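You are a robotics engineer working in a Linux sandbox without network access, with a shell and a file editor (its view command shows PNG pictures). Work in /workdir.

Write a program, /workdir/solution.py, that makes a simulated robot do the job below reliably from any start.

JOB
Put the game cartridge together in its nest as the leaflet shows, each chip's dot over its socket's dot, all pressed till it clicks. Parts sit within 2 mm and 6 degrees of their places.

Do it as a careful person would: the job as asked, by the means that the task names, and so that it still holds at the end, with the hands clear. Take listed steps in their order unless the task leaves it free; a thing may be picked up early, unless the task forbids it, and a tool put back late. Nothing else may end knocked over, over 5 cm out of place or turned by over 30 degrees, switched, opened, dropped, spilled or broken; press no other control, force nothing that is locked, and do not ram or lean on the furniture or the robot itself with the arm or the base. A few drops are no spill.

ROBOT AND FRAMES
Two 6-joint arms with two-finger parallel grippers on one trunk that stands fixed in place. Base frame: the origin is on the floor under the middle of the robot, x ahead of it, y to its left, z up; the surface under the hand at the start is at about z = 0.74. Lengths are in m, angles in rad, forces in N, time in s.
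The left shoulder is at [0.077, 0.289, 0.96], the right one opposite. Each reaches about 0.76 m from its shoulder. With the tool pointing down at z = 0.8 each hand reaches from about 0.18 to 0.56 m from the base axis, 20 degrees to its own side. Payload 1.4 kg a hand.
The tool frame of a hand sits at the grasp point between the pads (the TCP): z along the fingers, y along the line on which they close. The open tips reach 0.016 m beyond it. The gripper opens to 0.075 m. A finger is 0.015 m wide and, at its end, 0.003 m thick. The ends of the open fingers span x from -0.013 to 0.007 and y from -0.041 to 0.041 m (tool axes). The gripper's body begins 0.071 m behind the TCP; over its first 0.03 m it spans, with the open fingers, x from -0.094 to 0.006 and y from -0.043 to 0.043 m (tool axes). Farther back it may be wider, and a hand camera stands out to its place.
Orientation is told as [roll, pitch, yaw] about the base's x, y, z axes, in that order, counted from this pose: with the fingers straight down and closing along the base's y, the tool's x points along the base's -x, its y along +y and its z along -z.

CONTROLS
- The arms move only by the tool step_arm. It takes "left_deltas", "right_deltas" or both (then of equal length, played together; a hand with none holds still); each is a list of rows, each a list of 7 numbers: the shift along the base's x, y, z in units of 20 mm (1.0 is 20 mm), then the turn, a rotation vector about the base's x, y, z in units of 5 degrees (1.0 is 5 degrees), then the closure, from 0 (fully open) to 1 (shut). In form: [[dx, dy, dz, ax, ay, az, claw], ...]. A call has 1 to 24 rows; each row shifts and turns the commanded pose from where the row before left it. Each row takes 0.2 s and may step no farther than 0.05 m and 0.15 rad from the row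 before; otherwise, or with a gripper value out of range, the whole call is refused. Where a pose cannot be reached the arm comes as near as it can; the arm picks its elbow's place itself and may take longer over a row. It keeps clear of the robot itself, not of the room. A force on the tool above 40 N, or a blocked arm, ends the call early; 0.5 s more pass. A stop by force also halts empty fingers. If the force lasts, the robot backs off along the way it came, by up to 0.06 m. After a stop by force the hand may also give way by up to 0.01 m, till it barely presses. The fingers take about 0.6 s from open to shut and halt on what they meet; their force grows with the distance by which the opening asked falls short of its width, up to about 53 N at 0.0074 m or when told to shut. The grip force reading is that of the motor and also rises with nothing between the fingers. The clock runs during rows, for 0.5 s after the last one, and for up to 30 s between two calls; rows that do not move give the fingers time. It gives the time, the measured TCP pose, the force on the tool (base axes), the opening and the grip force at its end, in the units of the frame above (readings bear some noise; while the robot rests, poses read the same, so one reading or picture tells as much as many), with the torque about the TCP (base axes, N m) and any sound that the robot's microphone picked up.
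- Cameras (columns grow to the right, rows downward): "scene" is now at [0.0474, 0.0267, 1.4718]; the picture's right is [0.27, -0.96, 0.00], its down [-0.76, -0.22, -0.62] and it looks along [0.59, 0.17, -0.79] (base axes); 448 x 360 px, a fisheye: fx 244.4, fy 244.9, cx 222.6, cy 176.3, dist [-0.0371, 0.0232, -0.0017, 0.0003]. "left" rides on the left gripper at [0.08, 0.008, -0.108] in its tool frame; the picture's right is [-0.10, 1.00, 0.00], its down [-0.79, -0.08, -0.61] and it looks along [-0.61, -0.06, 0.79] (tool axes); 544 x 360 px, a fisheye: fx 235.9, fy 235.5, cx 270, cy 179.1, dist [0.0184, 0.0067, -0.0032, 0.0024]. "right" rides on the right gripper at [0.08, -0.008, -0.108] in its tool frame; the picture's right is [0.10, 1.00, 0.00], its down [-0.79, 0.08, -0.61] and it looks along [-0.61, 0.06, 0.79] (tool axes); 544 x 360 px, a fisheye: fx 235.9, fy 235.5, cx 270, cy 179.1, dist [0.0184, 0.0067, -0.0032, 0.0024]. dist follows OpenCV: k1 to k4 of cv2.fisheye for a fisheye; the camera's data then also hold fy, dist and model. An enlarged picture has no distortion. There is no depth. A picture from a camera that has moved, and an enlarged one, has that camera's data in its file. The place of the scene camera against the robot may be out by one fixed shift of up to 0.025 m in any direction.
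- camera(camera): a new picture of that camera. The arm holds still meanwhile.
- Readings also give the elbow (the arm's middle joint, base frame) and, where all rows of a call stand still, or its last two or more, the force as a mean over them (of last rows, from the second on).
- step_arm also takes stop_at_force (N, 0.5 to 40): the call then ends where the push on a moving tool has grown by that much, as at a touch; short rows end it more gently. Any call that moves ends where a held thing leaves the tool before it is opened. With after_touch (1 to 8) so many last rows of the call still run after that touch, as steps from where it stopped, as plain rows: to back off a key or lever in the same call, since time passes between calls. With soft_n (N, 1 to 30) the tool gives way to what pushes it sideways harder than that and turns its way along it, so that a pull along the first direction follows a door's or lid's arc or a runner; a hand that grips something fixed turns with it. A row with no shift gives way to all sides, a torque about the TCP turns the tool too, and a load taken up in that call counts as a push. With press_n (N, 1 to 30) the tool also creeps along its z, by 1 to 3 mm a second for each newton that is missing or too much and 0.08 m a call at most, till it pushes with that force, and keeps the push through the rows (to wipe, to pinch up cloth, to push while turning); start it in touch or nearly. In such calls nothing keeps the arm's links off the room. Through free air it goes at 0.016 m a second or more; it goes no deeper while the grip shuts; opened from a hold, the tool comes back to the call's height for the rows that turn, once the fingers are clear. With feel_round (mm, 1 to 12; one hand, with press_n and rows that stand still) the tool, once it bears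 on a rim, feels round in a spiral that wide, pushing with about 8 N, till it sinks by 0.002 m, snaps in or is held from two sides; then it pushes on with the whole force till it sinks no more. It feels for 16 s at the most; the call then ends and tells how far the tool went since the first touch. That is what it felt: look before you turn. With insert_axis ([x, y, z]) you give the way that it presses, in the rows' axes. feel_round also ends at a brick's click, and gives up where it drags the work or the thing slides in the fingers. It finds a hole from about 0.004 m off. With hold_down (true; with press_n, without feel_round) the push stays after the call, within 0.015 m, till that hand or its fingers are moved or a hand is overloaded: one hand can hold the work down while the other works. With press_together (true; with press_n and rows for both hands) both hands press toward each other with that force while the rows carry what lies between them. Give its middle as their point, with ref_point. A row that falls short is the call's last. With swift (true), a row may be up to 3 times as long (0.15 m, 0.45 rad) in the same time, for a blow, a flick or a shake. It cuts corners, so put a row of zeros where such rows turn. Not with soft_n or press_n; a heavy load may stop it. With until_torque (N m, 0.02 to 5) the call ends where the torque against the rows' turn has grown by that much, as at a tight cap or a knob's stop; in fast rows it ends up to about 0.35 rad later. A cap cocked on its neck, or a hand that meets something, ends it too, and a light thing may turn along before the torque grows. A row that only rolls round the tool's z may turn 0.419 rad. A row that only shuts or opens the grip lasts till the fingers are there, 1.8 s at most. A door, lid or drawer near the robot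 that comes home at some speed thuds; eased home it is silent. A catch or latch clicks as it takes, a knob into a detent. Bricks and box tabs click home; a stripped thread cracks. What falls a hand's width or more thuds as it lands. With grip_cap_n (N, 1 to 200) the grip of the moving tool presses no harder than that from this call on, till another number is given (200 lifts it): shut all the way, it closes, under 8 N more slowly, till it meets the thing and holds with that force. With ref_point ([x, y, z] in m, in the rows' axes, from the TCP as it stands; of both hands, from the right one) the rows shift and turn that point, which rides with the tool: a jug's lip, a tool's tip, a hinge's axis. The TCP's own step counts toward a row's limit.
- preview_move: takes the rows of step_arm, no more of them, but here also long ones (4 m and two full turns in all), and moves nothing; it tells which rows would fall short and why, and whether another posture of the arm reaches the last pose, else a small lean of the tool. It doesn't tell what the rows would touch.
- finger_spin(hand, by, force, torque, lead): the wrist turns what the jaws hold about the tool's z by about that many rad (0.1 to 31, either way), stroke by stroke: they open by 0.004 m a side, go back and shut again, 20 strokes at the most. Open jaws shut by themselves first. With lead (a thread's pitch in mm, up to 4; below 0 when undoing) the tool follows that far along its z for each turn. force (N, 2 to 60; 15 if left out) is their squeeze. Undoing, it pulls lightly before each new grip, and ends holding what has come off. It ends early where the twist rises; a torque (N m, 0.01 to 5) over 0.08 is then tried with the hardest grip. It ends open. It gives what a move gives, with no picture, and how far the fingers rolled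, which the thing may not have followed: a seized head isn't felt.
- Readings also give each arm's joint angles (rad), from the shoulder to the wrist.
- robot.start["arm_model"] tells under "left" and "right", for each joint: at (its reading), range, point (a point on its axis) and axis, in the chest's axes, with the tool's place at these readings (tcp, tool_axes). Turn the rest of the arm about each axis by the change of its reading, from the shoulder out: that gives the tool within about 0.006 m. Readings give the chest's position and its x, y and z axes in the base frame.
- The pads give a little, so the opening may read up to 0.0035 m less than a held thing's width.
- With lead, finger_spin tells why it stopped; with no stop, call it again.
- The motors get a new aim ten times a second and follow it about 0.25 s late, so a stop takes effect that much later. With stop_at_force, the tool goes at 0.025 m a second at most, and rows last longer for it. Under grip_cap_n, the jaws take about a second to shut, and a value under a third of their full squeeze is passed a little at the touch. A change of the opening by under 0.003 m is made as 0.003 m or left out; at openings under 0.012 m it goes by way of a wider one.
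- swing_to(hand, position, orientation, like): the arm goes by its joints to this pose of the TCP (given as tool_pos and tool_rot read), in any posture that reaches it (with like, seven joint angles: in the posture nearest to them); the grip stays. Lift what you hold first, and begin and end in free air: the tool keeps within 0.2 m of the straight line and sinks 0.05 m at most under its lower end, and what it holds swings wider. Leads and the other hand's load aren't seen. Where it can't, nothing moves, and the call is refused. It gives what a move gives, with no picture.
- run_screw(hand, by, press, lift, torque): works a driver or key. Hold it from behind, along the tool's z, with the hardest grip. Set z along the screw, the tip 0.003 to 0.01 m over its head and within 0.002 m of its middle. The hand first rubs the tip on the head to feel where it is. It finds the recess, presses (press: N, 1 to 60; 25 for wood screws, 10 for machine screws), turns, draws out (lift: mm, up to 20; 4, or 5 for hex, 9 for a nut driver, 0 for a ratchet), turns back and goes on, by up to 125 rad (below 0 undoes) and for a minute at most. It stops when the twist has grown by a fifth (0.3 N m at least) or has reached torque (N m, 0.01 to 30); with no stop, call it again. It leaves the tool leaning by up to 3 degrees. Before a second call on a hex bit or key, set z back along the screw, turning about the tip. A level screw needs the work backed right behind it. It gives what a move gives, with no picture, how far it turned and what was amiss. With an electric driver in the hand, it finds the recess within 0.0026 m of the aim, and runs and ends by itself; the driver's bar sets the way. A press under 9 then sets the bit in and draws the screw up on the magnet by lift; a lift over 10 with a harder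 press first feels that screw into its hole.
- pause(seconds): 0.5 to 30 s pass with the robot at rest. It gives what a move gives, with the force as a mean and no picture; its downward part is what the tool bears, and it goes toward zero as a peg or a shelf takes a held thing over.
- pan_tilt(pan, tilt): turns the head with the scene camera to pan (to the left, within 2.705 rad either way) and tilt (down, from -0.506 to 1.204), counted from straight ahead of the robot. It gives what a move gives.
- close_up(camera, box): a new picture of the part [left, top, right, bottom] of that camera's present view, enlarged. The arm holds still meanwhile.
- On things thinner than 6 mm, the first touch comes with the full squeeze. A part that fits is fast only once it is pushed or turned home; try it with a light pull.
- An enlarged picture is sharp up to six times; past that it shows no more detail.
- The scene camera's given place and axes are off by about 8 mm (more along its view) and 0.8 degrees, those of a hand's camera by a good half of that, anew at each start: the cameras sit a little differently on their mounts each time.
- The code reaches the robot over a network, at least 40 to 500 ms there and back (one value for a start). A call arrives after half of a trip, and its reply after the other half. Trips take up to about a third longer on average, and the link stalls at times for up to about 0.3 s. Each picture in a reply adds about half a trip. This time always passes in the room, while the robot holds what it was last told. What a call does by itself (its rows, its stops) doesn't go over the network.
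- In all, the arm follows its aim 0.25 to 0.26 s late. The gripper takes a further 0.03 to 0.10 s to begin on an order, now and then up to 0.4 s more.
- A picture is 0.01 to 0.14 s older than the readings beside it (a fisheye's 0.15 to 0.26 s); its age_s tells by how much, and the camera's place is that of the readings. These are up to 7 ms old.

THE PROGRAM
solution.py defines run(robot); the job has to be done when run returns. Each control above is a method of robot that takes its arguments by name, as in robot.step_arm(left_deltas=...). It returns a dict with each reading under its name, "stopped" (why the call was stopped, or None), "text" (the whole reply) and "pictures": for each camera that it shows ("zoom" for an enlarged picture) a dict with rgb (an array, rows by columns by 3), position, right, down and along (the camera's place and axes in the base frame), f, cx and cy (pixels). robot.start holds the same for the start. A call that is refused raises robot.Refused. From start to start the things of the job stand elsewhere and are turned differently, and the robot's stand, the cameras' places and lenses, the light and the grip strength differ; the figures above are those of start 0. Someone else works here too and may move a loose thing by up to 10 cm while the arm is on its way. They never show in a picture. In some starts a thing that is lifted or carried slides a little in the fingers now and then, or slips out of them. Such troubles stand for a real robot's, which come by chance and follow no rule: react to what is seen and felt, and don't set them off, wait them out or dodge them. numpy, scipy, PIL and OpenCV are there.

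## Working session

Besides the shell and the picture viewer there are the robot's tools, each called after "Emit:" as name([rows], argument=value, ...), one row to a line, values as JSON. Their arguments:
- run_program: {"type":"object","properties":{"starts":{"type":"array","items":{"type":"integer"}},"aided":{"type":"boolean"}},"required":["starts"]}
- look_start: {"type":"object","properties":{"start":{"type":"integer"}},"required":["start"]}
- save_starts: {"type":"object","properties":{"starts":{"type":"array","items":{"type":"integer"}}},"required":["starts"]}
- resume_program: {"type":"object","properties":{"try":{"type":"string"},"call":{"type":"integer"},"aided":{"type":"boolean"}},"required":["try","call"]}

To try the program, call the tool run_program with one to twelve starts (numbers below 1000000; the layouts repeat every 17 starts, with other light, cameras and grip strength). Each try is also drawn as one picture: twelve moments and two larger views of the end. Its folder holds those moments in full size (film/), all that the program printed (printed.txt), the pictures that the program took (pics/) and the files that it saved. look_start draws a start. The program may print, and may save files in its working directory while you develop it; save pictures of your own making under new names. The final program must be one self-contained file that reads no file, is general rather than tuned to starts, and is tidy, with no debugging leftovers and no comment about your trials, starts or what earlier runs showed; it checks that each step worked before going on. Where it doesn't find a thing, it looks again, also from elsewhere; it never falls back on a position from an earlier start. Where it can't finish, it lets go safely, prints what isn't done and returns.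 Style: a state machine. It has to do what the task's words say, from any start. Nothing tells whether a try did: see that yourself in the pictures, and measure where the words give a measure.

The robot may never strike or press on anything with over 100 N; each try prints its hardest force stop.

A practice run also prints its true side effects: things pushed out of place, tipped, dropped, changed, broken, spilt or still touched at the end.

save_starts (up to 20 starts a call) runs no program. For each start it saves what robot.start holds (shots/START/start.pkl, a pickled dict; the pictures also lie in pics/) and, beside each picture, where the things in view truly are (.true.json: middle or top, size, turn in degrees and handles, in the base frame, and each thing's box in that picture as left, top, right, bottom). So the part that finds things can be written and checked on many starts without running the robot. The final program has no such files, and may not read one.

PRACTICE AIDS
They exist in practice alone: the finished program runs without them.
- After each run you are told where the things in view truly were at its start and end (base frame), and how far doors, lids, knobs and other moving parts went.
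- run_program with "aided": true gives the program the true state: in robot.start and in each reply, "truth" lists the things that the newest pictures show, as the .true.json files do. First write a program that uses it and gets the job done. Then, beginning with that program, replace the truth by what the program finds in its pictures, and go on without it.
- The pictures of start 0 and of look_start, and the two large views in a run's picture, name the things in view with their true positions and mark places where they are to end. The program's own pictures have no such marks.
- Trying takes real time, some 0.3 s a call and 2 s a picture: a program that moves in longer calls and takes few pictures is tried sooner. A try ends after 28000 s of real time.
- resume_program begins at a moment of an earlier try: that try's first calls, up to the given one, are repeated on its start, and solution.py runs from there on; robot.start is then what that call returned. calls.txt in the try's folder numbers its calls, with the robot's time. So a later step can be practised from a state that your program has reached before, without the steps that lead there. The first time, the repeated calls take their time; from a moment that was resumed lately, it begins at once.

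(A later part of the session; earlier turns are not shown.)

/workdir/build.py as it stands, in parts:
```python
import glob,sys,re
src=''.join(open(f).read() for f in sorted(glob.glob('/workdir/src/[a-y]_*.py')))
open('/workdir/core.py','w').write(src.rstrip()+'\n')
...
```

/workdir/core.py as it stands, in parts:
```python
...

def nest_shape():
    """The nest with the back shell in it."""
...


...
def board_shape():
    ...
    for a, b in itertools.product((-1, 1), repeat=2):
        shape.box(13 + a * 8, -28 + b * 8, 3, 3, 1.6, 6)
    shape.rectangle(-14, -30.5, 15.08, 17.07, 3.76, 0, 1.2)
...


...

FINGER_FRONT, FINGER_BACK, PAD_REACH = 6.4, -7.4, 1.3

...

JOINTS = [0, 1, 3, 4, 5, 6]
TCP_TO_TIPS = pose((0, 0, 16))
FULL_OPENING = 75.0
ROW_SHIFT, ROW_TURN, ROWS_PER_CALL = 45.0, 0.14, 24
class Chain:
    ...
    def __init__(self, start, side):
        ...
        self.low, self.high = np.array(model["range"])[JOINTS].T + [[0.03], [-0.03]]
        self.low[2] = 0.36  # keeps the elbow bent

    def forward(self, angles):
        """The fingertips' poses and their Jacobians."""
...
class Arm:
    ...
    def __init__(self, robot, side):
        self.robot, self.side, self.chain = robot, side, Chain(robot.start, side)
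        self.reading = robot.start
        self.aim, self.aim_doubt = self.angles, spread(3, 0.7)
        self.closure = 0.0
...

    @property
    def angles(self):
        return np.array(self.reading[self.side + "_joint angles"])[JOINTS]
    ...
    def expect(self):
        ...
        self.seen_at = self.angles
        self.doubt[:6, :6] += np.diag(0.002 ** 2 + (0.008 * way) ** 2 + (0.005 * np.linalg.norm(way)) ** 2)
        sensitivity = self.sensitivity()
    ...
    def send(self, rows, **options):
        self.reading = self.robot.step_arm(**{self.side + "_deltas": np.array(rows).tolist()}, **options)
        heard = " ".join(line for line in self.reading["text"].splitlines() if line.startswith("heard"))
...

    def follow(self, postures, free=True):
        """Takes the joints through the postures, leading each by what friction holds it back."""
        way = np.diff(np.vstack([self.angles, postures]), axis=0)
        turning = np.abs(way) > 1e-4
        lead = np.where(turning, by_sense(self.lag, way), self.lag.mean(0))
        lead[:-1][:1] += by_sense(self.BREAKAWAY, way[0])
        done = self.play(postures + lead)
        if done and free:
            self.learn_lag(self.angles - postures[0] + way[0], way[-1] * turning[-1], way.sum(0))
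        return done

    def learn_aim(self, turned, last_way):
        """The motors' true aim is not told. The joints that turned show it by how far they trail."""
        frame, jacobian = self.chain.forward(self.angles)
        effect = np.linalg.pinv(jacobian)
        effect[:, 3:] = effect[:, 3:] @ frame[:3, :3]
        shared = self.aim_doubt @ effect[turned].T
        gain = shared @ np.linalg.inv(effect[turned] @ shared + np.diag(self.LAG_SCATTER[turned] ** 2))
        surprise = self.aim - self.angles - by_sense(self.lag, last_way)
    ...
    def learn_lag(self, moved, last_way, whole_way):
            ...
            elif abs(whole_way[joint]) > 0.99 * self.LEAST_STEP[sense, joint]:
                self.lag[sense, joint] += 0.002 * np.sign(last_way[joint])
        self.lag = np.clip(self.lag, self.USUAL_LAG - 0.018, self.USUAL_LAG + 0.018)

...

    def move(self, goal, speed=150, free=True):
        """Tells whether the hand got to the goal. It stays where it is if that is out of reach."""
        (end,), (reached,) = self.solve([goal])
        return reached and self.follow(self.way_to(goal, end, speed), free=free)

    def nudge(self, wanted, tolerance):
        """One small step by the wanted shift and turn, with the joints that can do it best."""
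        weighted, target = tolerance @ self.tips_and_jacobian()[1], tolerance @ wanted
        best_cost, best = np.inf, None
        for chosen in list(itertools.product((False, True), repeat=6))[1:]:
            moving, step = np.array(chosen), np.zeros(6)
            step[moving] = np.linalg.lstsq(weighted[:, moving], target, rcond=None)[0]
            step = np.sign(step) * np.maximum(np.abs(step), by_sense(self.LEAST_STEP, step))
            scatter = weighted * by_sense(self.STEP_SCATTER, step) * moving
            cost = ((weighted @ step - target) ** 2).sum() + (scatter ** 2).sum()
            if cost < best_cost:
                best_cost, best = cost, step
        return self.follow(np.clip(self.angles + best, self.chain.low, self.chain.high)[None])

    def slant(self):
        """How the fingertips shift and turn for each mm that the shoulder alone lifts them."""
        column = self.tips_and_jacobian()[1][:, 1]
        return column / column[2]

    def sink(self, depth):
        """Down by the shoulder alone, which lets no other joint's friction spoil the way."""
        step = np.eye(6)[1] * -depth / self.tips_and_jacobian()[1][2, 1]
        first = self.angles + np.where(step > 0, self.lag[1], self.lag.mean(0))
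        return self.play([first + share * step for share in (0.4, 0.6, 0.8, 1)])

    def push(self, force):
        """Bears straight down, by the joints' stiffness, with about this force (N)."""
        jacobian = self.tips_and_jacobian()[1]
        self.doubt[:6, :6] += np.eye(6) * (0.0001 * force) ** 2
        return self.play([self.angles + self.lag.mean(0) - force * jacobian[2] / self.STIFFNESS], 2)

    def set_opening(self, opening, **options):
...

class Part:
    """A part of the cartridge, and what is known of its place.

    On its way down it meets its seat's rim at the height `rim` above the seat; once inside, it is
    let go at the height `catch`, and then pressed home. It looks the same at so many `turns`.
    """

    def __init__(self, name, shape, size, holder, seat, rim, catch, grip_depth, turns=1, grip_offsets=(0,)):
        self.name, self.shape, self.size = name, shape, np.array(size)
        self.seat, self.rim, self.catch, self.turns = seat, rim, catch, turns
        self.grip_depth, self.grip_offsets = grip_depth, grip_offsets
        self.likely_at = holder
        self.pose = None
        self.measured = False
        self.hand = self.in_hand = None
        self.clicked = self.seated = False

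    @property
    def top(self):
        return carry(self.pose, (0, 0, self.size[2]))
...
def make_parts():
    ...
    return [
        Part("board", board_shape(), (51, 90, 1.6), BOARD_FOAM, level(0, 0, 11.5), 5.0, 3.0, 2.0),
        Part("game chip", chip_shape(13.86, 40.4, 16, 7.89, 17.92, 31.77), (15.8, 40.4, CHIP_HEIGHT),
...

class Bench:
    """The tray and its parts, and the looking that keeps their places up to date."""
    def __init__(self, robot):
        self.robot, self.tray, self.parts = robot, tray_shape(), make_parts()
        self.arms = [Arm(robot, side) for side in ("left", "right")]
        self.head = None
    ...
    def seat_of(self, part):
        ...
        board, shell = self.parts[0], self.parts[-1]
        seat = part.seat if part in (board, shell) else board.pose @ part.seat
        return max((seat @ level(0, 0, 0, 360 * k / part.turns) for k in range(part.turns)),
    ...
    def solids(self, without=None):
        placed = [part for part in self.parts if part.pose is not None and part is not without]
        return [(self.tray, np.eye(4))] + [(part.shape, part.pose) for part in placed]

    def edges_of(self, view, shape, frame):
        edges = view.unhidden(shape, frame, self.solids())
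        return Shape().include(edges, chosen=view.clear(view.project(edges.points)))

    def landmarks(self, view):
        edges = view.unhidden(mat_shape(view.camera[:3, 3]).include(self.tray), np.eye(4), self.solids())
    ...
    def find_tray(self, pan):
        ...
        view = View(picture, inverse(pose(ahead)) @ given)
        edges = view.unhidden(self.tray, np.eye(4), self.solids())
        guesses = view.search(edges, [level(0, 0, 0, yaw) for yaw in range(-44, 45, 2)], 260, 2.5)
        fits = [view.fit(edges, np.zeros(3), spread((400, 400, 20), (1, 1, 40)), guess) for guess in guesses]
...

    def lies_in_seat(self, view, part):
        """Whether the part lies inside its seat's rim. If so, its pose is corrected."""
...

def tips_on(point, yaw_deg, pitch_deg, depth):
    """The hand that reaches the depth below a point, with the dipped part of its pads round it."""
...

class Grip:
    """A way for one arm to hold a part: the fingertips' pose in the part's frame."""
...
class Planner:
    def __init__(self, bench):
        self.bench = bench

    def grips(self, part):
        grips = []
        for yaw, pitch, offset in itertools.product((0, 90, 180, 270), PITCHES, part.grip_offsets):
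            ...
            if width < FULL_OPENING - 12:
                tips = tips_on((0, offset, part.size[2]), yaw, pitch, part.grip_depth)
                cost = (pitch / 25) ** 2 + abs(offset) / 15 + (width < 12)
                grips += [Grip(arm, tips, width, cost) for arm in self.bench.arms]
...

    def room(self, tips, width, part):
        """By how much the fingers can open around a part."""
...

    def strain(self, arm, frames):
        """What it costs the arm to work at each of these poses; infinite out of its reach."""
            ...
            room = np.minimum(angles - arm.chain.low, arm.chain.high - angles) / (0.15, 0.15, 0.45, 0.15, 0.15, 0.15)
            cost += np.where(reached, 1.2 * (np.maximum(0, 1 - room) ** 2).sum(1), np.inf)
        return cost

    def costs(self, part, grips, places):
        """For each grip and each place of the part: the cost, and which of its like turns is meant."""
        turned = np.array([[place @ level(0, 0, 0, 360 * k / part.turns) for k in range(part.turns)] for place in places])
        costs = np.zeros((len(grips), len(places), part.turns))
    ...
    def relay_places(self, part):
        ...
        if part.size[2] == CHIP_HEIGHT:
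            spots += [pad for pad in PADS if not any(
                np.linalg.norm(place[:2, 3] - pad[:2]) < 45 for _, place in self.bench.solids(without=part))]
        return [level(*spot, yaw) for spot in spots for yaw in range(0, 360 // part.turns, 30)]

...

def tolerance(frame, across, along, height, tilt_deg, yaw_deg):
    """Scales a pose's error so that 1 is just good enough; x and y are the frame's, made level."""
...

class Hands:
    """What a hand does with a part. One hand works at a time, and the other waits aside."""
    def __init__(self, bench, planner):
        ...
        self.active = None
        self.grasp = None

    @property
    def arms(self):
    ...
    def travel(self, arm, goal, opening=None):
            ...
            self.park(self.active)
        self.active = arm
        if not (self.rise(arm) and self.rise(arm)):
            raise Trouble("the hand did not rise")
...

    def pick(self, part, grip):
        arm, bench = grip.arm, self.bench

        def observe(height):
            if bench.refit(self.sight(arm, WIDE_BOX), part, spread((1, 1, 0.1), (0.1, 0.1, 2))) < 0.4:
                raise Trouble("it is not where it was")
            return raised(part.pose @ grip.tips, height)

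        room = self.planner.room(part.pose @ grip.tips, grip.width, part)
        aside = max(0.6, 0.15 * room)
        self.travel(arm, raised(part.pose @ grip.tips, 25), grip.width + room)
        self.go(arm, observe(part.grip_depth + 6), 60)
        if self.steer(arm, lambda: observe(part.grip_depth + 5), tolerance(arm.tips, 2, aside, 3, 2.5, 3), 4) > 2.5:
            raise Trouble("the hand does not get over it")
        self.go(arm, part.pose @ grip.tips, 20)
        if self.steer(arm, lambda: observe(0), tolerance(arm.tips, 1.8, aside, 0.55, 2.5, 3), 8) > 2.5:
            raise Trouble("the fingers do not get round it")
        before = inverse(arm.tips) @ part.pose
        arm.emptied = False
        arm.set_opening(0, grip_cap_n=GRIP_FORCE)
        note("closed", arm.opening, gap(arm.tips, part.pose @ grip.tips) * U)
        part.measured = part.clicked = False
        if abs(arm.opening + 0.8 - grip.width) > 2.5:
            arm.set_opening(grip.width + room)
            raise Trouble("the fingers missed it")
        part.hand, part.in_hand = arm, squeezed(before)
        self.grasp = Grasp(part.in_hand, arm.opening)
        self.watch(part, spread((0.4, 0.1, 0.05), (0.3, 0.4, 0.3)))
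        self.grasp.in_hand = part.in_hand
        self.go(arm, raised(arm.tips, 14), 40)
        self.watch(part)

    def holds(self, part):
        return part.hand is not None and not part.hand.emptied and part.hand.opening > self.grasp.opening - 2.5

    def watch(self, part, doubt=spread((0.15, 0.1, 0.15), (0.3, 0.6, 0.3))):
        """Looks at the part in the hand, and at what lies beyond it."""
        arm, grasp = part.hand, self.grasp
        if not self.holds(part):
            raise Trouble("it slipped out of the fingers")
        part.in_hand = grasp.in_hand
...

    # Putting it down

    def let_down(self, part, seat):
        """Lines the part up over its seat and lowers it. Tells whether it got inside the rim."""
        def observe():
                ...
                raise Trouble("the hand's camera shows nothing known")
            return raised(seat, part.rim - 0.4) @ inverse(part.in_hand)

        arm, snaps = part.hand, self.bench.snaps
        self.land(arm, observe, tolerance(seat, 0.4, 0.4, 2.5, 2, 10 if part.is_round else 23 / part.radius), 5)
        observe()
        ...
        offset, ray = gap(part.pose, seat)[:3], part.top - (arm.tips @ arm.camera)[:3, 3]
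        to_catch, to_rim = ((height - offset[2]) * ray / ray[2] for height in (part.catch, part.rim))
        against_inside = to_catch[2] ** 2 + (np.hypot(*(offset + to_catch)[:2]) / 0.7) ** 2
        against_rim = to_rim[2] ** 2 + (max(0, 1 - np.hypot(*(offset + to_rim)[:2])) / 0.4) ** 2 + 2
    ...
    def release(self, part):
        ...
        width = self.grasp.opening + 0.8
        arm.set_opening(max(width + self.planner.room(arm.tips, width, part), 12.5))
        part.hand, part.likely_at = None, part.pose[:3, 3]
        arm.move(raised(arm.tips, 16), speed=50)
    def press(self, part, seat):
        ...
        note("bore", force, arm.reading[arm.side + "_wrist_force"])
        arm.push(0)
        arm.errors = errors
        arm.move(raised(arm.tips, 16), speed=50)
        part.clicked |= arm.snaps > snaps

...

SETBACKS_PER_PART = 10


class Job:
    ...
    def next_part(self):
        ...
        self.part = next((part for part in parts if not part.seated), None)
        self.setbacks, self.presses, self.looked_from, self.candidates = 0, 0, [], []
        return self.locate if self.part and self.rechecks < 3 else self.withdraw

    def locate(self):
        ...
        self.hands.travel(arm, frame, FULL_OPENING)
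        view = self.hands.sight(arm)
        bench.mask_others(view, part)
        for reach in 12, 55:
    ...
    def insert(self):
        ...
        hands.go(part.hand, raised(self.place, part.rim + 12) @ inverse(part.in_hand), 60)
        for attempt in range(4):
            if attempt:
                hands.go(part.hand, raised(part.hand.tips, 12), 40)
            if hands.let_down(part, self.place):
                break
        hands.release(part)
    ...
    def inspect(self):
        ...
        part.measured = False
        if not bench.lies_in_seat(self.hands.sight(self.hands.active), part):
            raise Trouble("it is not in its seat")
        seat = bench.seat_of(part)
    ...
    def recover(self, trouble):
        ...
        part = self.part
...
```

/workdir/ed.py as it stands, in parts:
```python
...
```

```bash
cd /workdir && cp -r src src013 && cat > /tmp/e.py <<'E'
import sys;sys.path.insert(0,'/workdir')
from ed import rep,between
# ---- shapes
between('b','def nest_shape():','PADS = ','''def back_shape():
    shape = Shape(2.0)
    shape.path([(-29, 50), (-29, -50), (29, -50), (29, 50)], 13.8)
    shape.path([(-26.5, 50), (-26.5, -47.5), (26.5, -47.5), (26.5, 50)], 13.8, -1)
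    shape.line((26, 50, 8.1), (-26, 50, 8.1), -1)
    shape.box(0, -48.75, 58, 2.5, 5.75, 13.8)
    for side in -1, 1:
        shape.box(side * 27.75, 0, 2.5, 100, 5.75, 13.8)
    for y, left, right in (34, -26, 13), (-3, -26, 26), (-40, -26, -5), (-40, 5, 26):
        shape.line((left, y - 1.57, 11.5), (right, y - 1.57, 11.5), 1)
        shape.line((right, y + 1.57, 11.5), (left, y + 1.57, 11.5), 1)
    for x, y in PEGS:
        shape.circle(x, y, 4.56, 11.5, 1)
        shape.box(x, y, 3.5, 3.5, 11.5, 16.5)
    return shape


def nest_shape():
    shape = Shape(2.0)
    shape.rectangle(0, 0, 85.7, 127.65, 5.75, 1, 5)
    shape.box(0, 0, 85, 127, 0, 5.75)
    top = [(31.5, 52.5), (31.5, 37.9), (36.07, 37.9), (36.07, 57.1), (16.9, 57.1), (16.9, 52.5), (31.5, 52.5)]
    for a, b in itertools.product((-1, 1), repeat=2):
        shape.path([(a * x, b * y) for x, y in top], 18.05, margin=0.5)
        shape.path([(a * 29.06, b * 37.9), (a * 29.06, b * 50.2), (a * 16.9, b * 50.2)], 15.8)
        shape.box(a * 33.78, b * 47.5, 4.57, 19.2, 5.75, 18.05)
        shape.box(a * 26.48, b * 54.8, 19.17, 4.6, 5.75, 18.05)
    return shape


''')
rep('b','shape.box(13 + a * 8, -28 + b * 8, 3, 3, 1.6, 6)','shape.box(13 + a * 9, -28 + b * 9, 3.6, 3.6, 1.6, 6.1)')
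rep('b','FINGER_FRONT, FINGER_BACK, PAD_REACH = 6.4, -7.4, 1.3','FINGER_FRONT = 6.4\nPAD_HALF_WIDTH, PAD_REACH = 7.2, 2.0')

# ---- arm
rep('d','''        self.low[2] = 0.36  # keeps the elbow bent
''','''        self.low[2] = 0.36  # keeps the elbow bent
        self.high[0] = 1.12  # keeps the elbow off the trunk
''')
rep('d','''        self.reading = robot.start
        self.aim, self''','''        self.read(robot.start)
        self.aim, self''')
between('d','''    @property
    def angles''','''    @property
    def opening''','''    def read(self, reading):
        """The tool's pose is read more finely than the joints, so it refines their angles."""
        roll, pitch, yaw = np.diag(reading[self.side + "_tool_rot"])
        tool = pose(1000 * np.array(reading[self.side + "_tool_pos"]),
                    rotation(yaw) @ rotation(pitch) @ rotation(roll) @ DOWN)
        coarse = np.array(reading[self.side + "_joint angles"])[JOINTS]
        frame, jacobian = self.chain.forward(coarse)
        self.reading = reading
        self.angles = coarse + np.linalg.lstsq(jacobian, gap(tool @ TCP_TO_TIPS, frame), rcond=1e-4)[0]

''')
rep('d','''self.reading = self.robot.step_arm(**{self.side + "_deltas": np.array(rows).tolist()}, **options)''','''self.read(self.robot.step_arm(**{self.side + "_deltas": np.array(rows).tolist()}, **options))''')
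rep('d','np.diag(0.002 ** 2 + (0.008','np.diag(0.0017 ** 2 + (0.008')
between('d','    def follow(','    def learn_aim','''    def follow(self, postures, free=True):
        """Takes the joints through the postures, leading each by what friction holds it back.

        A longer way begins with a row that only takes up this slack, so that all joints start together.
        """
        origin = self.angles
        way = np.diff(np.vstack([origin, postures]), axis=0)
        turning = np.abs(way) > 1e-4
        aims = postures + np.where(turning, by_sense(self.lag, way), self.lag.mean(0))
        if len(aims) > 1:
            aims[0] += by_sense(self.BREAKAWAY, way[0]) * (way.sum(0) * np.sign(way[0]) > 0.012)
            aims = np.vstack([aims[0] - way[0], aims])
        done = self.play(aims)
        if done and free:
            self.learn_lag(self.angles - origin, way[-1] * turning[-1], way.sum(0))
        return done

''')
rep('d','''                self.lag[sense, joint] += 0.002 * np.sign(last_way[joint])
''','''                self.lag[:, joint] += 0.1 * self.USUAL_LAG[sense, joint]
                self.lag[sense, joint] += 0.2 * self.USUAL_LAG[sense, joint]
''')
between('d','    def move(','    def slant','''    def move(self, goal, speed=150, free=True):
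        """Tells whether the hand got to the goal. If it is stopped, it goes back the way it came."""
        (end,), (reached,) = self.solve([goal])
        if not reached:
            return False
        postures = np.vstack([self.angles, self.way_to(goal, end, speed)])
        if self.follow(postures[1:], free):
            return True
        if not self.emptied:
            self.follow(postures[np.abs(postures - self.angles).sum(1).argmin()::-1])
        return False

    def nudge(self, wanted, tolerance):
        """One small step by the wanted shift and turn, with the joints that can do it best.

        A sticky joint makes no step below its least one; the wrist's joints overshoot and come back.
        """
        weighted, target = tolerance @ self.tips_and_jacobian()[1], tolerance @ wanted
        best_cost, best = np.inf, None
        for chosen in list(itertools.product((False, True), repeat=6))[1:]:
            moving, step = np.array(chosen), np.zeros(6)
            step[moving] = np.linalg.lstsq(weighted[:, moving], target, rcond=None)[0]
            step = np.sign(step) * np.maximum(np.abs(step), by_sense(self.LEAST_STEP, step)) * ~WRIST
            step[moving & WRIST] = np.linalg.lstsq(weighted[:, moving & WRIST], target - weighted @ step, rcond=None)[0]
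            scatter = weighted * by_sense(self.STEP_SCATTER, step) * moving
            cost = ((weighted @ step - target) ** 2).sum() + (scatter ** 2).sum()
            if cost < best_cost:
                best_cost, best = cost, step
        goal = np.clip(self.angles + best, self.chain.low, self.chain.high)
        least = by_sense(self.LEAST_STEP, best)
        overshoot = (best + 1.5 * np.sign(best) * least) * (np.abs(best) < least)
        if overshoot.any() and not self.follow((self.angles + overshoot)[None]):
            return False
        return self.follow(np.where(best, goal, self.angles)[None])

''')
rep('d','JOINTS = [0, 1, 3, 4, 5, 6]\n','JOINTS = [0, 1, 3, 4, 5, 6]\nWRIST = np.arange(6) >= 3\n')

# ---- bench
between('e','class Part:','''    @property
    def top''','''class Part:
    """A part of the cartridge, and what is known of its place.

    On its way down it meets its seat's rim at the height `rim` above the seat; once inside, it is
    let go at the height `catch`, and then pressed home. It looks the same at so many `turns`.
    The pads reach `depth` (a value and its tolerance) below its top.
    """

    def __init__(self, name, shape, size, holder, seat, rim, catch, depth, turns=1, grip_offsets=(0,)):
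        self.name, self.shape, self.size = name, shape, np.array(size)
        self.seat, self.rim, self.catch, self.turns = seat, rim, catch, turns
        (self.grip_depth, self.grip_play), self.grip_offsets = depth, grip_offsets
        self.likely_at = holder
        self.pose = None
        self.measured = False
        self.hand = self.in_hand = None
        self.clicked = self.seated = False

''')
between('e','''        Part("board"''','class Bench','''        Part("board", board_shape(), (51, 90, 1.6), BOARD_FOAM, level(0, 0, 11.5), 5.0, 3.5, (2.7, 0.55)),
        Part("game chip", chip_shape(13.86, 40.4, 16, 7.89, 17.92, 31.77), (15.8, 40.4, CHIP_HEIGHT),
             PADS[0], level(13.5, 8, 2.6), 3.1, 1.5, (4.3, 0.7)),
        Part("save chip", chip_shape(13.86, 30.3, 12, 7.89, 12.83, 21.63), (15.8, 30.3, CHIP_HEIGHT),
             PADS[1], level(-13.5, 13, 2.6), 3.1, 1.5, (4.3, 0.7)),
        Part("lock chip", chip_shape(6.5, 20.1, 8, 4.11, 7.75), (8.2, 20.1, CHIP_HEIGHT),
             PADS[2], level(-13, -11.5, 2.6, 90), 3.1, 1.5, (4.3, 0.7)),
        Part("coin cell", cell_shape(), (19.6, 19.6, 3.1), CELL_POST, level(13, -28, 2.8), 3.6, 2.4, (3.4, 0.55),
             turns=12),
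        Part("tin shield", shield_shape(), (18.1, 20.05, 5.1), SHIELD_BLOCK, level(-14, -30.5, 1.6), 2.8, 1.4,
             (4.4, 0.7), turns=2),
        Part("front shell", front_shape(), (58, 100, 12), None, level(0, 0, 13.8), 3.8, 2.2, (7.5, 1.2),
             grip_offsets=(0, -18, 18)),
    ]


''')
rep('e','''        self.arms = [Arm(''','''        self.back_shape, self.back_pose = back_shape(), np.eye(4)
        self.arms = [Arm(''')
rep('e','seat = part.seat if part in (board, shell) else board.pose @ part.seat','seat = (self.back_pose if part in (board, shell) else board.pose) @ part.seat')
rep('e','return [(self.tray, np.eye(4))] + [(part','return [(self.tray, np.eye(4)), (self.back_shape, self.back_pose)] + [(part')
rep('e','''self.solids())
        for part in self.parts:
            if part.measured:''','''self.solids())
        edges.include(view.unhidden(self.back_shape, self.back_pose, self.solids()))
        for part in self.parts:
            if part.measured:''')
rep('e','edges = view.unhidden(self.tray, np.eye(4), self.solids())\n        guesses','edges = view.unhidden(back_shape().include(self.tray), np.eye(4), self.solids())\n        guesses')
rep('e','''    def lies_in_seat(''','''    def follow_cartridge(self, view):
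        """The back shell has some play in the nest, and takes the fitted parts with it."""
        fitted = [part for part in self.parts if part.seated]
        edges = self.edges_of(view, self.back_shape, self.back_pose)
        for part in fitted:
            edges.include(self.edges_of(view, part.shape, part.pose))
        middle, play = self.parts[0].seat[:3, 3], spread((0.5, 0.5, 0.01), (0.01, 0.01, 0.4))
        cartridge = view.fit(edges, middle, play)
        nest = view.fit(self.edges_of(view, self.tray, np.eye(4)), middle, play)
        if min(nest.matched, cartridge.matched) > 80:
            shift = inverse(nest.motion) @ cartridge.motion
            view.camera = inverse(nest.motion) @ view.camera
            self.back_pose = shift @ self.back_pose
            for part in fitted:
                part.pose = shift @ part.pose
        note("back", nest.matched, cartridge.matched, gap(self.back_pose, np.eye(4))[[0, 1, 5]] * U[[0, 1, 5]])

    def lies_in_seat(''')

# ---- plan
between('f','def tips_on','class Grip','''def tips_on(point, yaw_deg, pitch_deg, depth, most_ahead=np.inf):
    """The hand that reaches the depth below a point, with the dipped part of its pads round it.

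    Leaning pads dip with one corner; that lies at most so far ahead of the point.
    """
    x, height = np.mgrid[-16:PAD_HALF_WIDTH:0.2, -PAD_REACH:12:0.2].reshape(2, -1)
    outline = x > np.minimum(-PAD_HALF_WIDTH, finger_section(0)[0] - 0.842 * height)
    pad = carry(hand_pose((0, 0, 0), 0, pitch_deg), np.c_[x, 0 * x, -height][outline])
    corner = pad[pad[:, 2].argmin()]
    middle = pad[pad[:, 2] < corner[2] + depth, 0].mean()
    if abs(pitch_deg) > 7:
        middle = np.clip(middle, corner[0] - most_ahead, corner[0] + most_ahead)
    return level(*point, yaw_deg) @ hand_pose((-middle, 0, -corner[2] - depth), 0, pitch_deg)


def hand_points(opening):
    """Points on the fingers, the gripper's body, the wrist and the camera."""
    points = []
    for side, height in itertools.product((-1, 1), (-PAD_REACH, 0, 2, 4, 7, 11, 18, 27, 50)):
        back, inner, outer = finger_section(max(height, 0))
        for x in np.linspace(back, FINGER_FRONT, 7 if height < 12 else 3):
            points += [(x, side * (opening / 2 + y), -height) for y in (inner, outer)]
    points += itertools.product((-94, -44, 6), (-55, 0, 55), (-87, -130))
    points += itertools.product((-85, -5), (-35, 35), (-190, -260))
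    points += itertools.product((65, 105), (-30, 30), (-100, -135))
    return np.array(points)


''')
rep('f','''        self.bench = bench

    def grips''','''        self.bench = bench
        self.failed_poses = []

    def grips''')
rep('f','''                tips = tips_on((0, offset, part.size[2]), yaw, pitch, part.grip_depth)
''','''                depth = part.grip_depth + min(abs(pitch) / 20, 1.4 if part.is_round else 0.8)
                tips = tips_on((0, offset, part.size[2]), yaw, pitch, depth, 3 if part.is_round else np.inf)
''')
between('f','    def room(','    def strain','''    def room(self, tips, width, part, give=0.0):
        """By how much the fingers can open around a part, if the hand may give way aside by this share of it."""
        def fits(room):
            frames = np.array([tips @ pose((0, side * give * room, 0)) for side in (-1, 0, 1)])
            return not self.blocked(frames, width + room, part, 0.5 if give else 1).all()

        return max([3.5] + [room for room in (5, 7, 10) if fits(room)])

''')
rep('f','''.sum(1), np.inf)
        return cost
''','''.sum(1), np.inf)
        for failed in (frame for other, frame in self.failed_poses if other is arm):
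            near = np.linalg.norm(frames[:, :2, 3] - failed[:2, 3], axis=1) < 25
            cost += 0.6 * near * ((frames[:, :3, :3] * failed[:3, :3]).sum((1, 2)) > 1 + 2 * np.cos(12 * DEG))
        return cost
''')
rep('f','''            spots += [pad for pad in PADS if not any(
                np.linalg.norm(place[:2, 3] - pad[:2]) < 45 for _, place in self.bench.solids(without=part))]
''','''            taken = [other.likely_at if other.pose is None else other.pose[:3, 3]
                     for other in self.bench.parts if other is not part]
            spots += [pad for pad in PADS if all(
                point is None or np.linalg.norm(np.subtract(point, pad)[:2]) > 45 for point in taken)]
''')

# ---- skills
between('g','def tolerance','class Hands','''def level_axes(frame):
    return rotation((0, 0, yaw_of(frame) * DEG))


def tolerance(frame, across, along, height, tilt_deg, yaw_deg):
    """Scales a pose's error so that 1 is just good enough; x and y are the frame's, made level."""
    limits = np.array([across, along, height, tilt_deg * DEG, tilt_deg * DEG, yaw_deg * DEG])
    return np.kron(np.eye(2), level_axes(frame).T) / limits[:, None]


def squeezed(in_hand):
    """A part's pose in the hand once the pads have centred it and turned its sides square to them."""
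    side = np.abs(in_hand[1, :2]).argmax()
    normal = in_hand[:3, side] * np.sign(in_hand[1, side])
    return twist(np.r_[0, -in_hand[1, 3], 0, np.cross(normal, (0, 1, 0))], in_hand[:3, 3]) @ in_hand


class Grasp:
    """How the held part lay in the hand when last measured, and how well its picture matched."""

    def __init__(self, in_hand, opening, quality):
        self.in_hand, self.opening, self.quality = in_hand, opening, quality


''')
rep('g','''        self.grasp = None

    @property''','''        self.grasp = self.goal = None

    @property''')
rep('g','''        self.active = arm
''','''        self.active, self.goal = arm, goal
''')
between('g','    def pick(','    # Putting it down','''    def pick(self, part, grip):
        arm, bench, located = grip.arm, self.bench, part.pose

        def observe(height):
            part.pose = located
            if bench.refit(self.sight(arm, WIDE_BOX), part, spread((0.7, 0.7, 0.05), (0.05, 0.05, 0.7))) < 0.4:
                raise Trouble("it is not where it was")
            return raised(part.pose @ grip.tips, height)

        room = self.planner.room(part.pose @ grip.tips, grip.width, part)
        along, aside, clear = 1.3 if part.is_round else 1.8, max(0.6, 0.15 * room), part.grip_depth + 4.5
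        self.travel(arm, raised(part.pose @ grip.tips, 25), grip.width + room)
        self.go(arm, observe(clear + 1), 60)
        if self.steer(arm, lambda: observe(clear), tolerance(arm.tips, 2, aside, 3, 2.5, 3), 4) > 2.5:
            raise Trouble("the hand does not get over it")
        self.go(arm, part.pose @ grip.tips, 20)
        if self.steer(arm, lambda: observe(0), tolerance(arm.tips, along, aside, part.grip_play, 2.5, 3), 10) > 2:
            raise Trouble("the fingers do not get round it")
        if not self.close_on(part, grip):
            part.hand = None
            arm.set_opening(grip.width + room)
            raise Trouble("the fingers did not take it well")
        self.go(arm, raised(arm.tips, 14), 40)
        self.watch(part)

    def close_on(self, part, grip):
        """Shuts the fingers and measures how the part lies in them. Tells whether the grip is good."""
        arm, before, resting = grip.arm, grip.arm.tips, part.pose
        arm.emptied = part.measured = part.clicked = False
        arm.set_opening(0, grip_cap_n=GRIP_FORCE)
        note("closed", arm.opening, gap(before, resting @ grip.tips) * U, gap(arm.tips, before) * U)
        if abs(arm.opening + 0.8 - grip.width) > 2.5:
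            return False

        # The hand may give way as it shuts, with the part or without it, and may turn it or not.
        way = gap(arm.tips, before)[:3]
        part.hand, part.in_hand = arm, squeezed(inverse(arm.tips) @ pose(way / 2) @ resting)
        turn = gap(arm.tips @ part.in_hand, resting)[3:]
        doubt = spread((0.4, 0.1, 0.1), (0.3, 0.4, 0.4), level_axes(arm.tips))
        doubt[:3, :3] += np.outer(way, way) / 4
        doubt[3:, 3:] += np.outer(turn, turn) / 2
        quality = self.find_in_hand(self.bench.look(arm), part, doubt, 1)
        self.grasp = Grasp(part.in_hand, arm.opening, quality)
        note("grasp", quality, gap(arm.tips, part.pose @ grip.tips) * U, gap(part.pose, resting) * U)
        return quality > 0.5 and abs(gap(arm.tips, part.pose @ grip.tips)[2]) < part.grip_play + 1.1

    def find_in_hand(self, view, part, doubt, usual_quality):
        """Corrects the held part's pose within the doubt, or beyond it if it has slid. Tells how well it matches."""
        tips = part.hand.tips
        edges = self.bench.edges_of(view, part.shape, part.pose)
        fit = view.fit(edges, part.top, doubt)
        if fit.quality < 0.8 * usual_quality:
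            turns = [angle * DEG * tips[:3, 1] for angle in range(-32, 33, 8)]
            turns += [angle * DEG * tips[:3, 2] for angle in (-12, -8, -4, 4, 8, 12)]
            guesses = [twist(np.r_[0, 0, z, turn], tips[:3, 3]) for z in (-3, 0) for turn in turns]
            sliding = spread((0.7, 0.1, 4), (0.5, 3, 3), level_axes(tips))
            others = [view.fit(edges, part.top, sliding, guess) for guess in view.search(edges, guesses, 10, 0.6, 4)]
            note("SLID?", fit.quality, [round(o.quality, 2) for o in others], usual_quality)
            fit = max([fit] + [other for other in others if other.matched > 1.2 * fit.matched], key=lambda f: f.matched)
        if fit.quality > 0.35:
            part.pose = fit.motion @ part.pose
            part.in_hand = inverse(tips) @ part.pose
        return fit.quality

    def holds(self, part):
        return part.hand is not None and not part.hand.emptied and part.hand.opening > self.grasp.opening - 2.5

    def watch(self, part):
        """Looks at the part in the hand, and at what lies beyond it."""
        arm, grasp = part.hand, self.grasp
        if not self.holds(part):
            raise Trouble("it slipped out of the fingers")
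        part.in_hand = grasp.in_hand
        view = self.bench.look(arm)
        quality = self.find_in_hand(view, part, spread((0.15, 0.1, 0.15), (0.3, 0.6, 0.3), arm.tips[:3, :3]),
                                    grasp.quality)
        slide = gap(part.in_hand, grasp.in_hand)
        note("watch", quality, slide * U)
        grasp.quality = max(quality, 0.95 * grasp.quality)
        extent = np.linalg.norm(slide[:3]) + np.linalg.norm(slide[3:]) * part.size[0] / 2
        if extent > 1:
            note("SLID", slide * U)
            grasp.in_hand = part.in_hand
        if extent > 3:
            raise Trouble("it slid in the fingers")
        return view

''')
rep('g','def let_down(self, part, seat):','def let_down(self, part, seat, aside):')
rep('g','return raised(seat, part.rim - 0.4) @ inverse(part.in_hand)','return pose(level_axes(arm.tips) @ (*aside, part.rim - 0.4)) @ seat @ inverse(part.in_hand)')
rep('g','tolerance(seat, 0.4, 0.4, 2.5, 2, 10 if part.is_round else 23 / part.radius)','tolerance(seat, 0.45, 0.45, 2.5, 2, 8 if part.is_round else 26 / part.radius)')
rep('g','for height in (part.catch, part.rim))','\n                            for height in (np.clip(offset[2], 0.3, part.catch), part.rim))')
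rep('g','ray / ray[2] \n','ray / ray[2]\n')
rep('g','''        arm.set_opening(max(width + self.planner.room(arm.tips, width, part), 12.5))
''','''        arm.push(0)
        arm.set_opening(max(width + self.planner.room(raised(arm.tips, 0.7), width, part, 0.3), 12.5))
        note("let go", arm.opening - width)
''')

# ---- job
rep('h','''        view = self.hands.sight(arm)
        bench.mask''','''        self.hands.sight(arm, WIDE_BOX)
        view = bench.look(arm)
        bench.mask''')
rep('h','''        for attempt in range(4):
            if attempt:
                hands.go(part.hand, raised(part.hand.tips, 12), 40)
            if hands.let_down(part, self.place):
''','''        for attempt, aside in enumerate(LANDINGS):
            if attempt:
                hands.go(part.hand, raised(part.hand.tips, 12), 40)
            if hands.let_down(part, self.place, aside):
''')
rep('h','SETBACKS_PER_PART = 10\n','SETBACKS_PER_PART = 12\nLANDINGS = (0, 0), (0, 0), (0.7, 0), (-0.7, 0), (0, 0)\n')
rep('h','''        if not bench.lies_in_seat(self.hands.sight(self.hands.active), part):
''','''        view = self.hands.sight(self.hands.active)
        bench.follow_cartridge(view)
        if not bench.lies_in_seat(view, part):
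''')
rep('h','''        self.setbacks += 1
        if part and''','''        self.setbacks += 1
        self.planner.failed_poses.append((self.hands.active, self.hands.goal))
        if part and''')
rep('h','''        self.setbacks, self.presses, self.looked_from, self.candidates = 0, 0, [], []
''','''        self.setbacks = self.presses = 0
        self.looked_from, self.candidates, self.planner.failed_poses = [], [], []
''')
E
python3 /tmp/e.py && python3 build.py dev.py && cat > t3.py <<'E'
import json,pickle,time,sys,numpy as np
import core as S
from core import *
S.note=lambda *a:0
NEST=dict(enumerate([(360,10),(360,110),(460,10),(460,-40),(510,-90),(510,10),(410,60),(360,60),(460,110),(460,60),(410,110),(460,10),(360,-40),(510,-90),(510,60),(410,60),(460,10)]))
for k in (eval('np.r_['+sys.argv[1]+']') if len(sys.argv)>1 else range(17)):
    s=pickle.load(open(f'shots/{k}/start.pkl','rb'))
    T={t['name']:t for t in json.load(open(f'shots/{k}/pics/000_scene.true.json'))['things']}
    N=NEST[k]
    class R: start=s
    b=Bench(R());pl=Planner(b)
    for a in b.arms:a.base=inverse(level(*N,748))
    for p,y,nm in zip(b.parts,(180,0,180,90,0,0),('cartridge board','game chip','save chip','lock chip','coin cell','tin shield')): p.pose=level(*p.likely_at,T[nm]['yaw']+90+(90 if nm=='lock chip' else 0) if nm in T else y)
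    f=T.get('cartridge front shell');b.parts[6].pose=level(f['centre'][0]*1e3-N[0],f['centre'][1]*1e3-N[1],0,f['yaw']+90) if f else level(-110,0,0,40)
    out=f'{k} {N} ';t=time.time()
    for p in b.parts:
        seat=b.seat_of(p)
        out+=' | '+p.name[:2]
        for _ in range(4):
            try: g,a,e,done=pl.route(p,raised(seat,p.catch))
            except Trouble as x: out+=' FAIL';break
            out+=f" {g.arm.side[0]}{g.width:.0f}:{yaw_of(a@g.tips):.0f}>{yaw_of(e@g.tips):.0f}p{np.degrees(np.arcsin(-g.tips[2,0])):.0f}"+(f'/{pl.room(raised(e@g.tips,.7),g.width,p,.3):.0f}' if done else f'@{e[0,3]:.0f},{e[1,3]:.0f}');p.pose=e
            if done:break
        p.pose=seat
    print(out,round(time.time()-t),flush=True)
E
python3 t3.py 0:9 > /tmp/a.txt & python3 t3.py 9:17 > /tmp/b.txt; wait; cat /tmp/a.txt /tmp/b.txt
```

```text
0 (360, 10)  | bo l51:90>-90p-0/10 | ga r40:-0>-0p-0/10 | sa r16:-90>90p-10/10 | lo l20:-0>-90p-5/10 | co r20:-0>90p-10/10 | ti r18:90>90p-10/10 | fr l58:46>-90p-0/10 2
1 (360, 110)  | bo l51:90>-90p-0/10 | ga l40:-0>-0p-0/10 | sa l16:-90>90p-10/10 | lo l20:-0>-90p-0/10 | co l20:60>-90p-10/10 | ti r18:90>90p10/10 | fr l58:-32>-90p-0/10 2
2 (460, 10)  | bo l51:90>-90p5/10 | ga r40:-0>-0p15/10 | sa r16:-90>90p5/10 | lo l20:-0>-90p10/10 | co r20:-0>90p10/10 | ti r18:90>90p10/10 | fr l58:26>-90p5/10 2
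3 (460, -40)  | bo l51:90>-90p10/10 | ga r16:90>90p5/10 | sa r16:-90>90p-0/10 | lo r20:-0>-90p-20/10 | co r20:-0>90p10/10 | ti r18:90>90p-10/10 | fr r58:-31>90p-0/10 2
4 (510, -90)  | bo FAIL | ga r16:-90>-90p-5/10 | sa r16:-90>90p-0/10 | lo r20:-0>-90p-5/10 | co r20:90>-90p-10/10 | ti r18:90>-90p-10/10 | fr r58:-42>90p5/10 2
5 (510, 10)  | bo FAIL | ga r40:-0>-0p25/10 | sa r30:-0>90p-0@-75,-70 l30:-90>-0p15/10 | lo l20:-0>-90p20/10 | co r20:-0>90p20/10 | ti r18:-90>90p10/10 | fr l58:4>90p-20/10 6
6 (410, 60)  | bo l51:90>-90p-0/10 | ga r16:90>90p10/10 | sa r30:-0>-60p-0@-20,-125 l16:30>-90p-0/10 | lo l20:-0>-90p-0/10 | co r20:-0>90p10/10 | ti r18:90>90p10/10 | fr l58:-2>90p-20/10 6
7 (360, 60)  | bo l51:90>-90p-0/10 | ga r40:-0>-0p-0/10 | sa l30:-0>-60p-0@-20,-125 r30:120>-0p-0/10 | lo l20:-0>-90p-0/10 | co l20:60>-90p-10/10 | ti r18:90>90p-10/10 | fr l58:-6>-90p-0/10 5
8 (460, 110)  | bo l51:90>-90p-0/10 | ga l40:-0>-0p20/10 | sa l16:-90>90p5/10 | lo l20:-0>-90p-0/10 | co l20:-30>-90p20/10 | ti l18:-90>-90p10/10 | fr l58:27>90p-5/10 2
9 (460, 60)  | bo l51:90>-90p-0/10 | ga r40:-0>-0p25/10 | sa r30:-0>30p-0@-20,-125 l30:-150>-0p-5/10 | lo l20:-0>-90p-0/10 | co r20:-0>90p15/10 | ti r18:90>90p10/10 | fr l58:-32>90p-15/10 6
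10 (410, 110)  | bo l51:90>-90p-0/10 | ga l40:-0>-0p10/10 | sa l16:-90>90p-5/10 | lo l20:-0>-90p-0/10 | co l20:60>-90p-10/10 | ti l18:-90>-90p10/10 | fr l58:-36>-90p-0/10 2
11 (460, 10)  | bo l51:90>-90p5/10 | ga r40:-0>-0p15/10 | sa r16:-90>90p5/10 | lo l20:-0>-90p10/10 | co r20:-0>90p10/10 | ti r18:90>90p10/10 | fr FAIL 6
12 (360, -40)  | bo l51:90>-90p-5/10 | ga r40:-0>-0p-0/10 | sa r16:-90>90p-0/10 | lo r8:90>-0p-0/7 | co r20:-0>90p-10/10 | ti r18:90>90p-10/10 | fr l58:-148>-90p10/10 2
13 (510, -90)  | bo FAIL | ga r16:-90>-90p-5/10 | sa r16:-90>90p-0/10 | lo r20:-0>-90p-5/10 | co r20:90>-90p-10/10 | ti r18:90>-90p-10/10 | fr r58:90>90p30/10 2
14 (510, 60)  | bo l51:90>-90p10/10 | ga r40:-0>-0p35/10 | sa r16:90>-60p-0@-75,-70 l16:-60>-90p5/10 | lo l20:-0>-90p10/10 | co r20:-0>90p30/10 | ti r18:90>90p20/10 | fr l58:-73>-90p10/10 5
15 (410, 60)  | bo l51:90>-90p-0/10 | ga r16:90>90p10/10 | sa r30:-0>-60p-0@-20,-125 l16:30>-90p-0/10 | lo l20:-0>-90p-0/10 | co r20:-0>90p10/10 | ti r18:90>90p10/10 | fr l58:-5>90p-20/10 5
16 (460, 10)  | bo l51:90>-90p5/10 | ga r40:-0>-0p15/10 | sa r16:-90>90p5/10 | lo l20:-0>-90p10/10 | co r20:-0>90p10/10 | ti r18:90>90p10/10 | fr l58:-81>-90p5/10 2
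```

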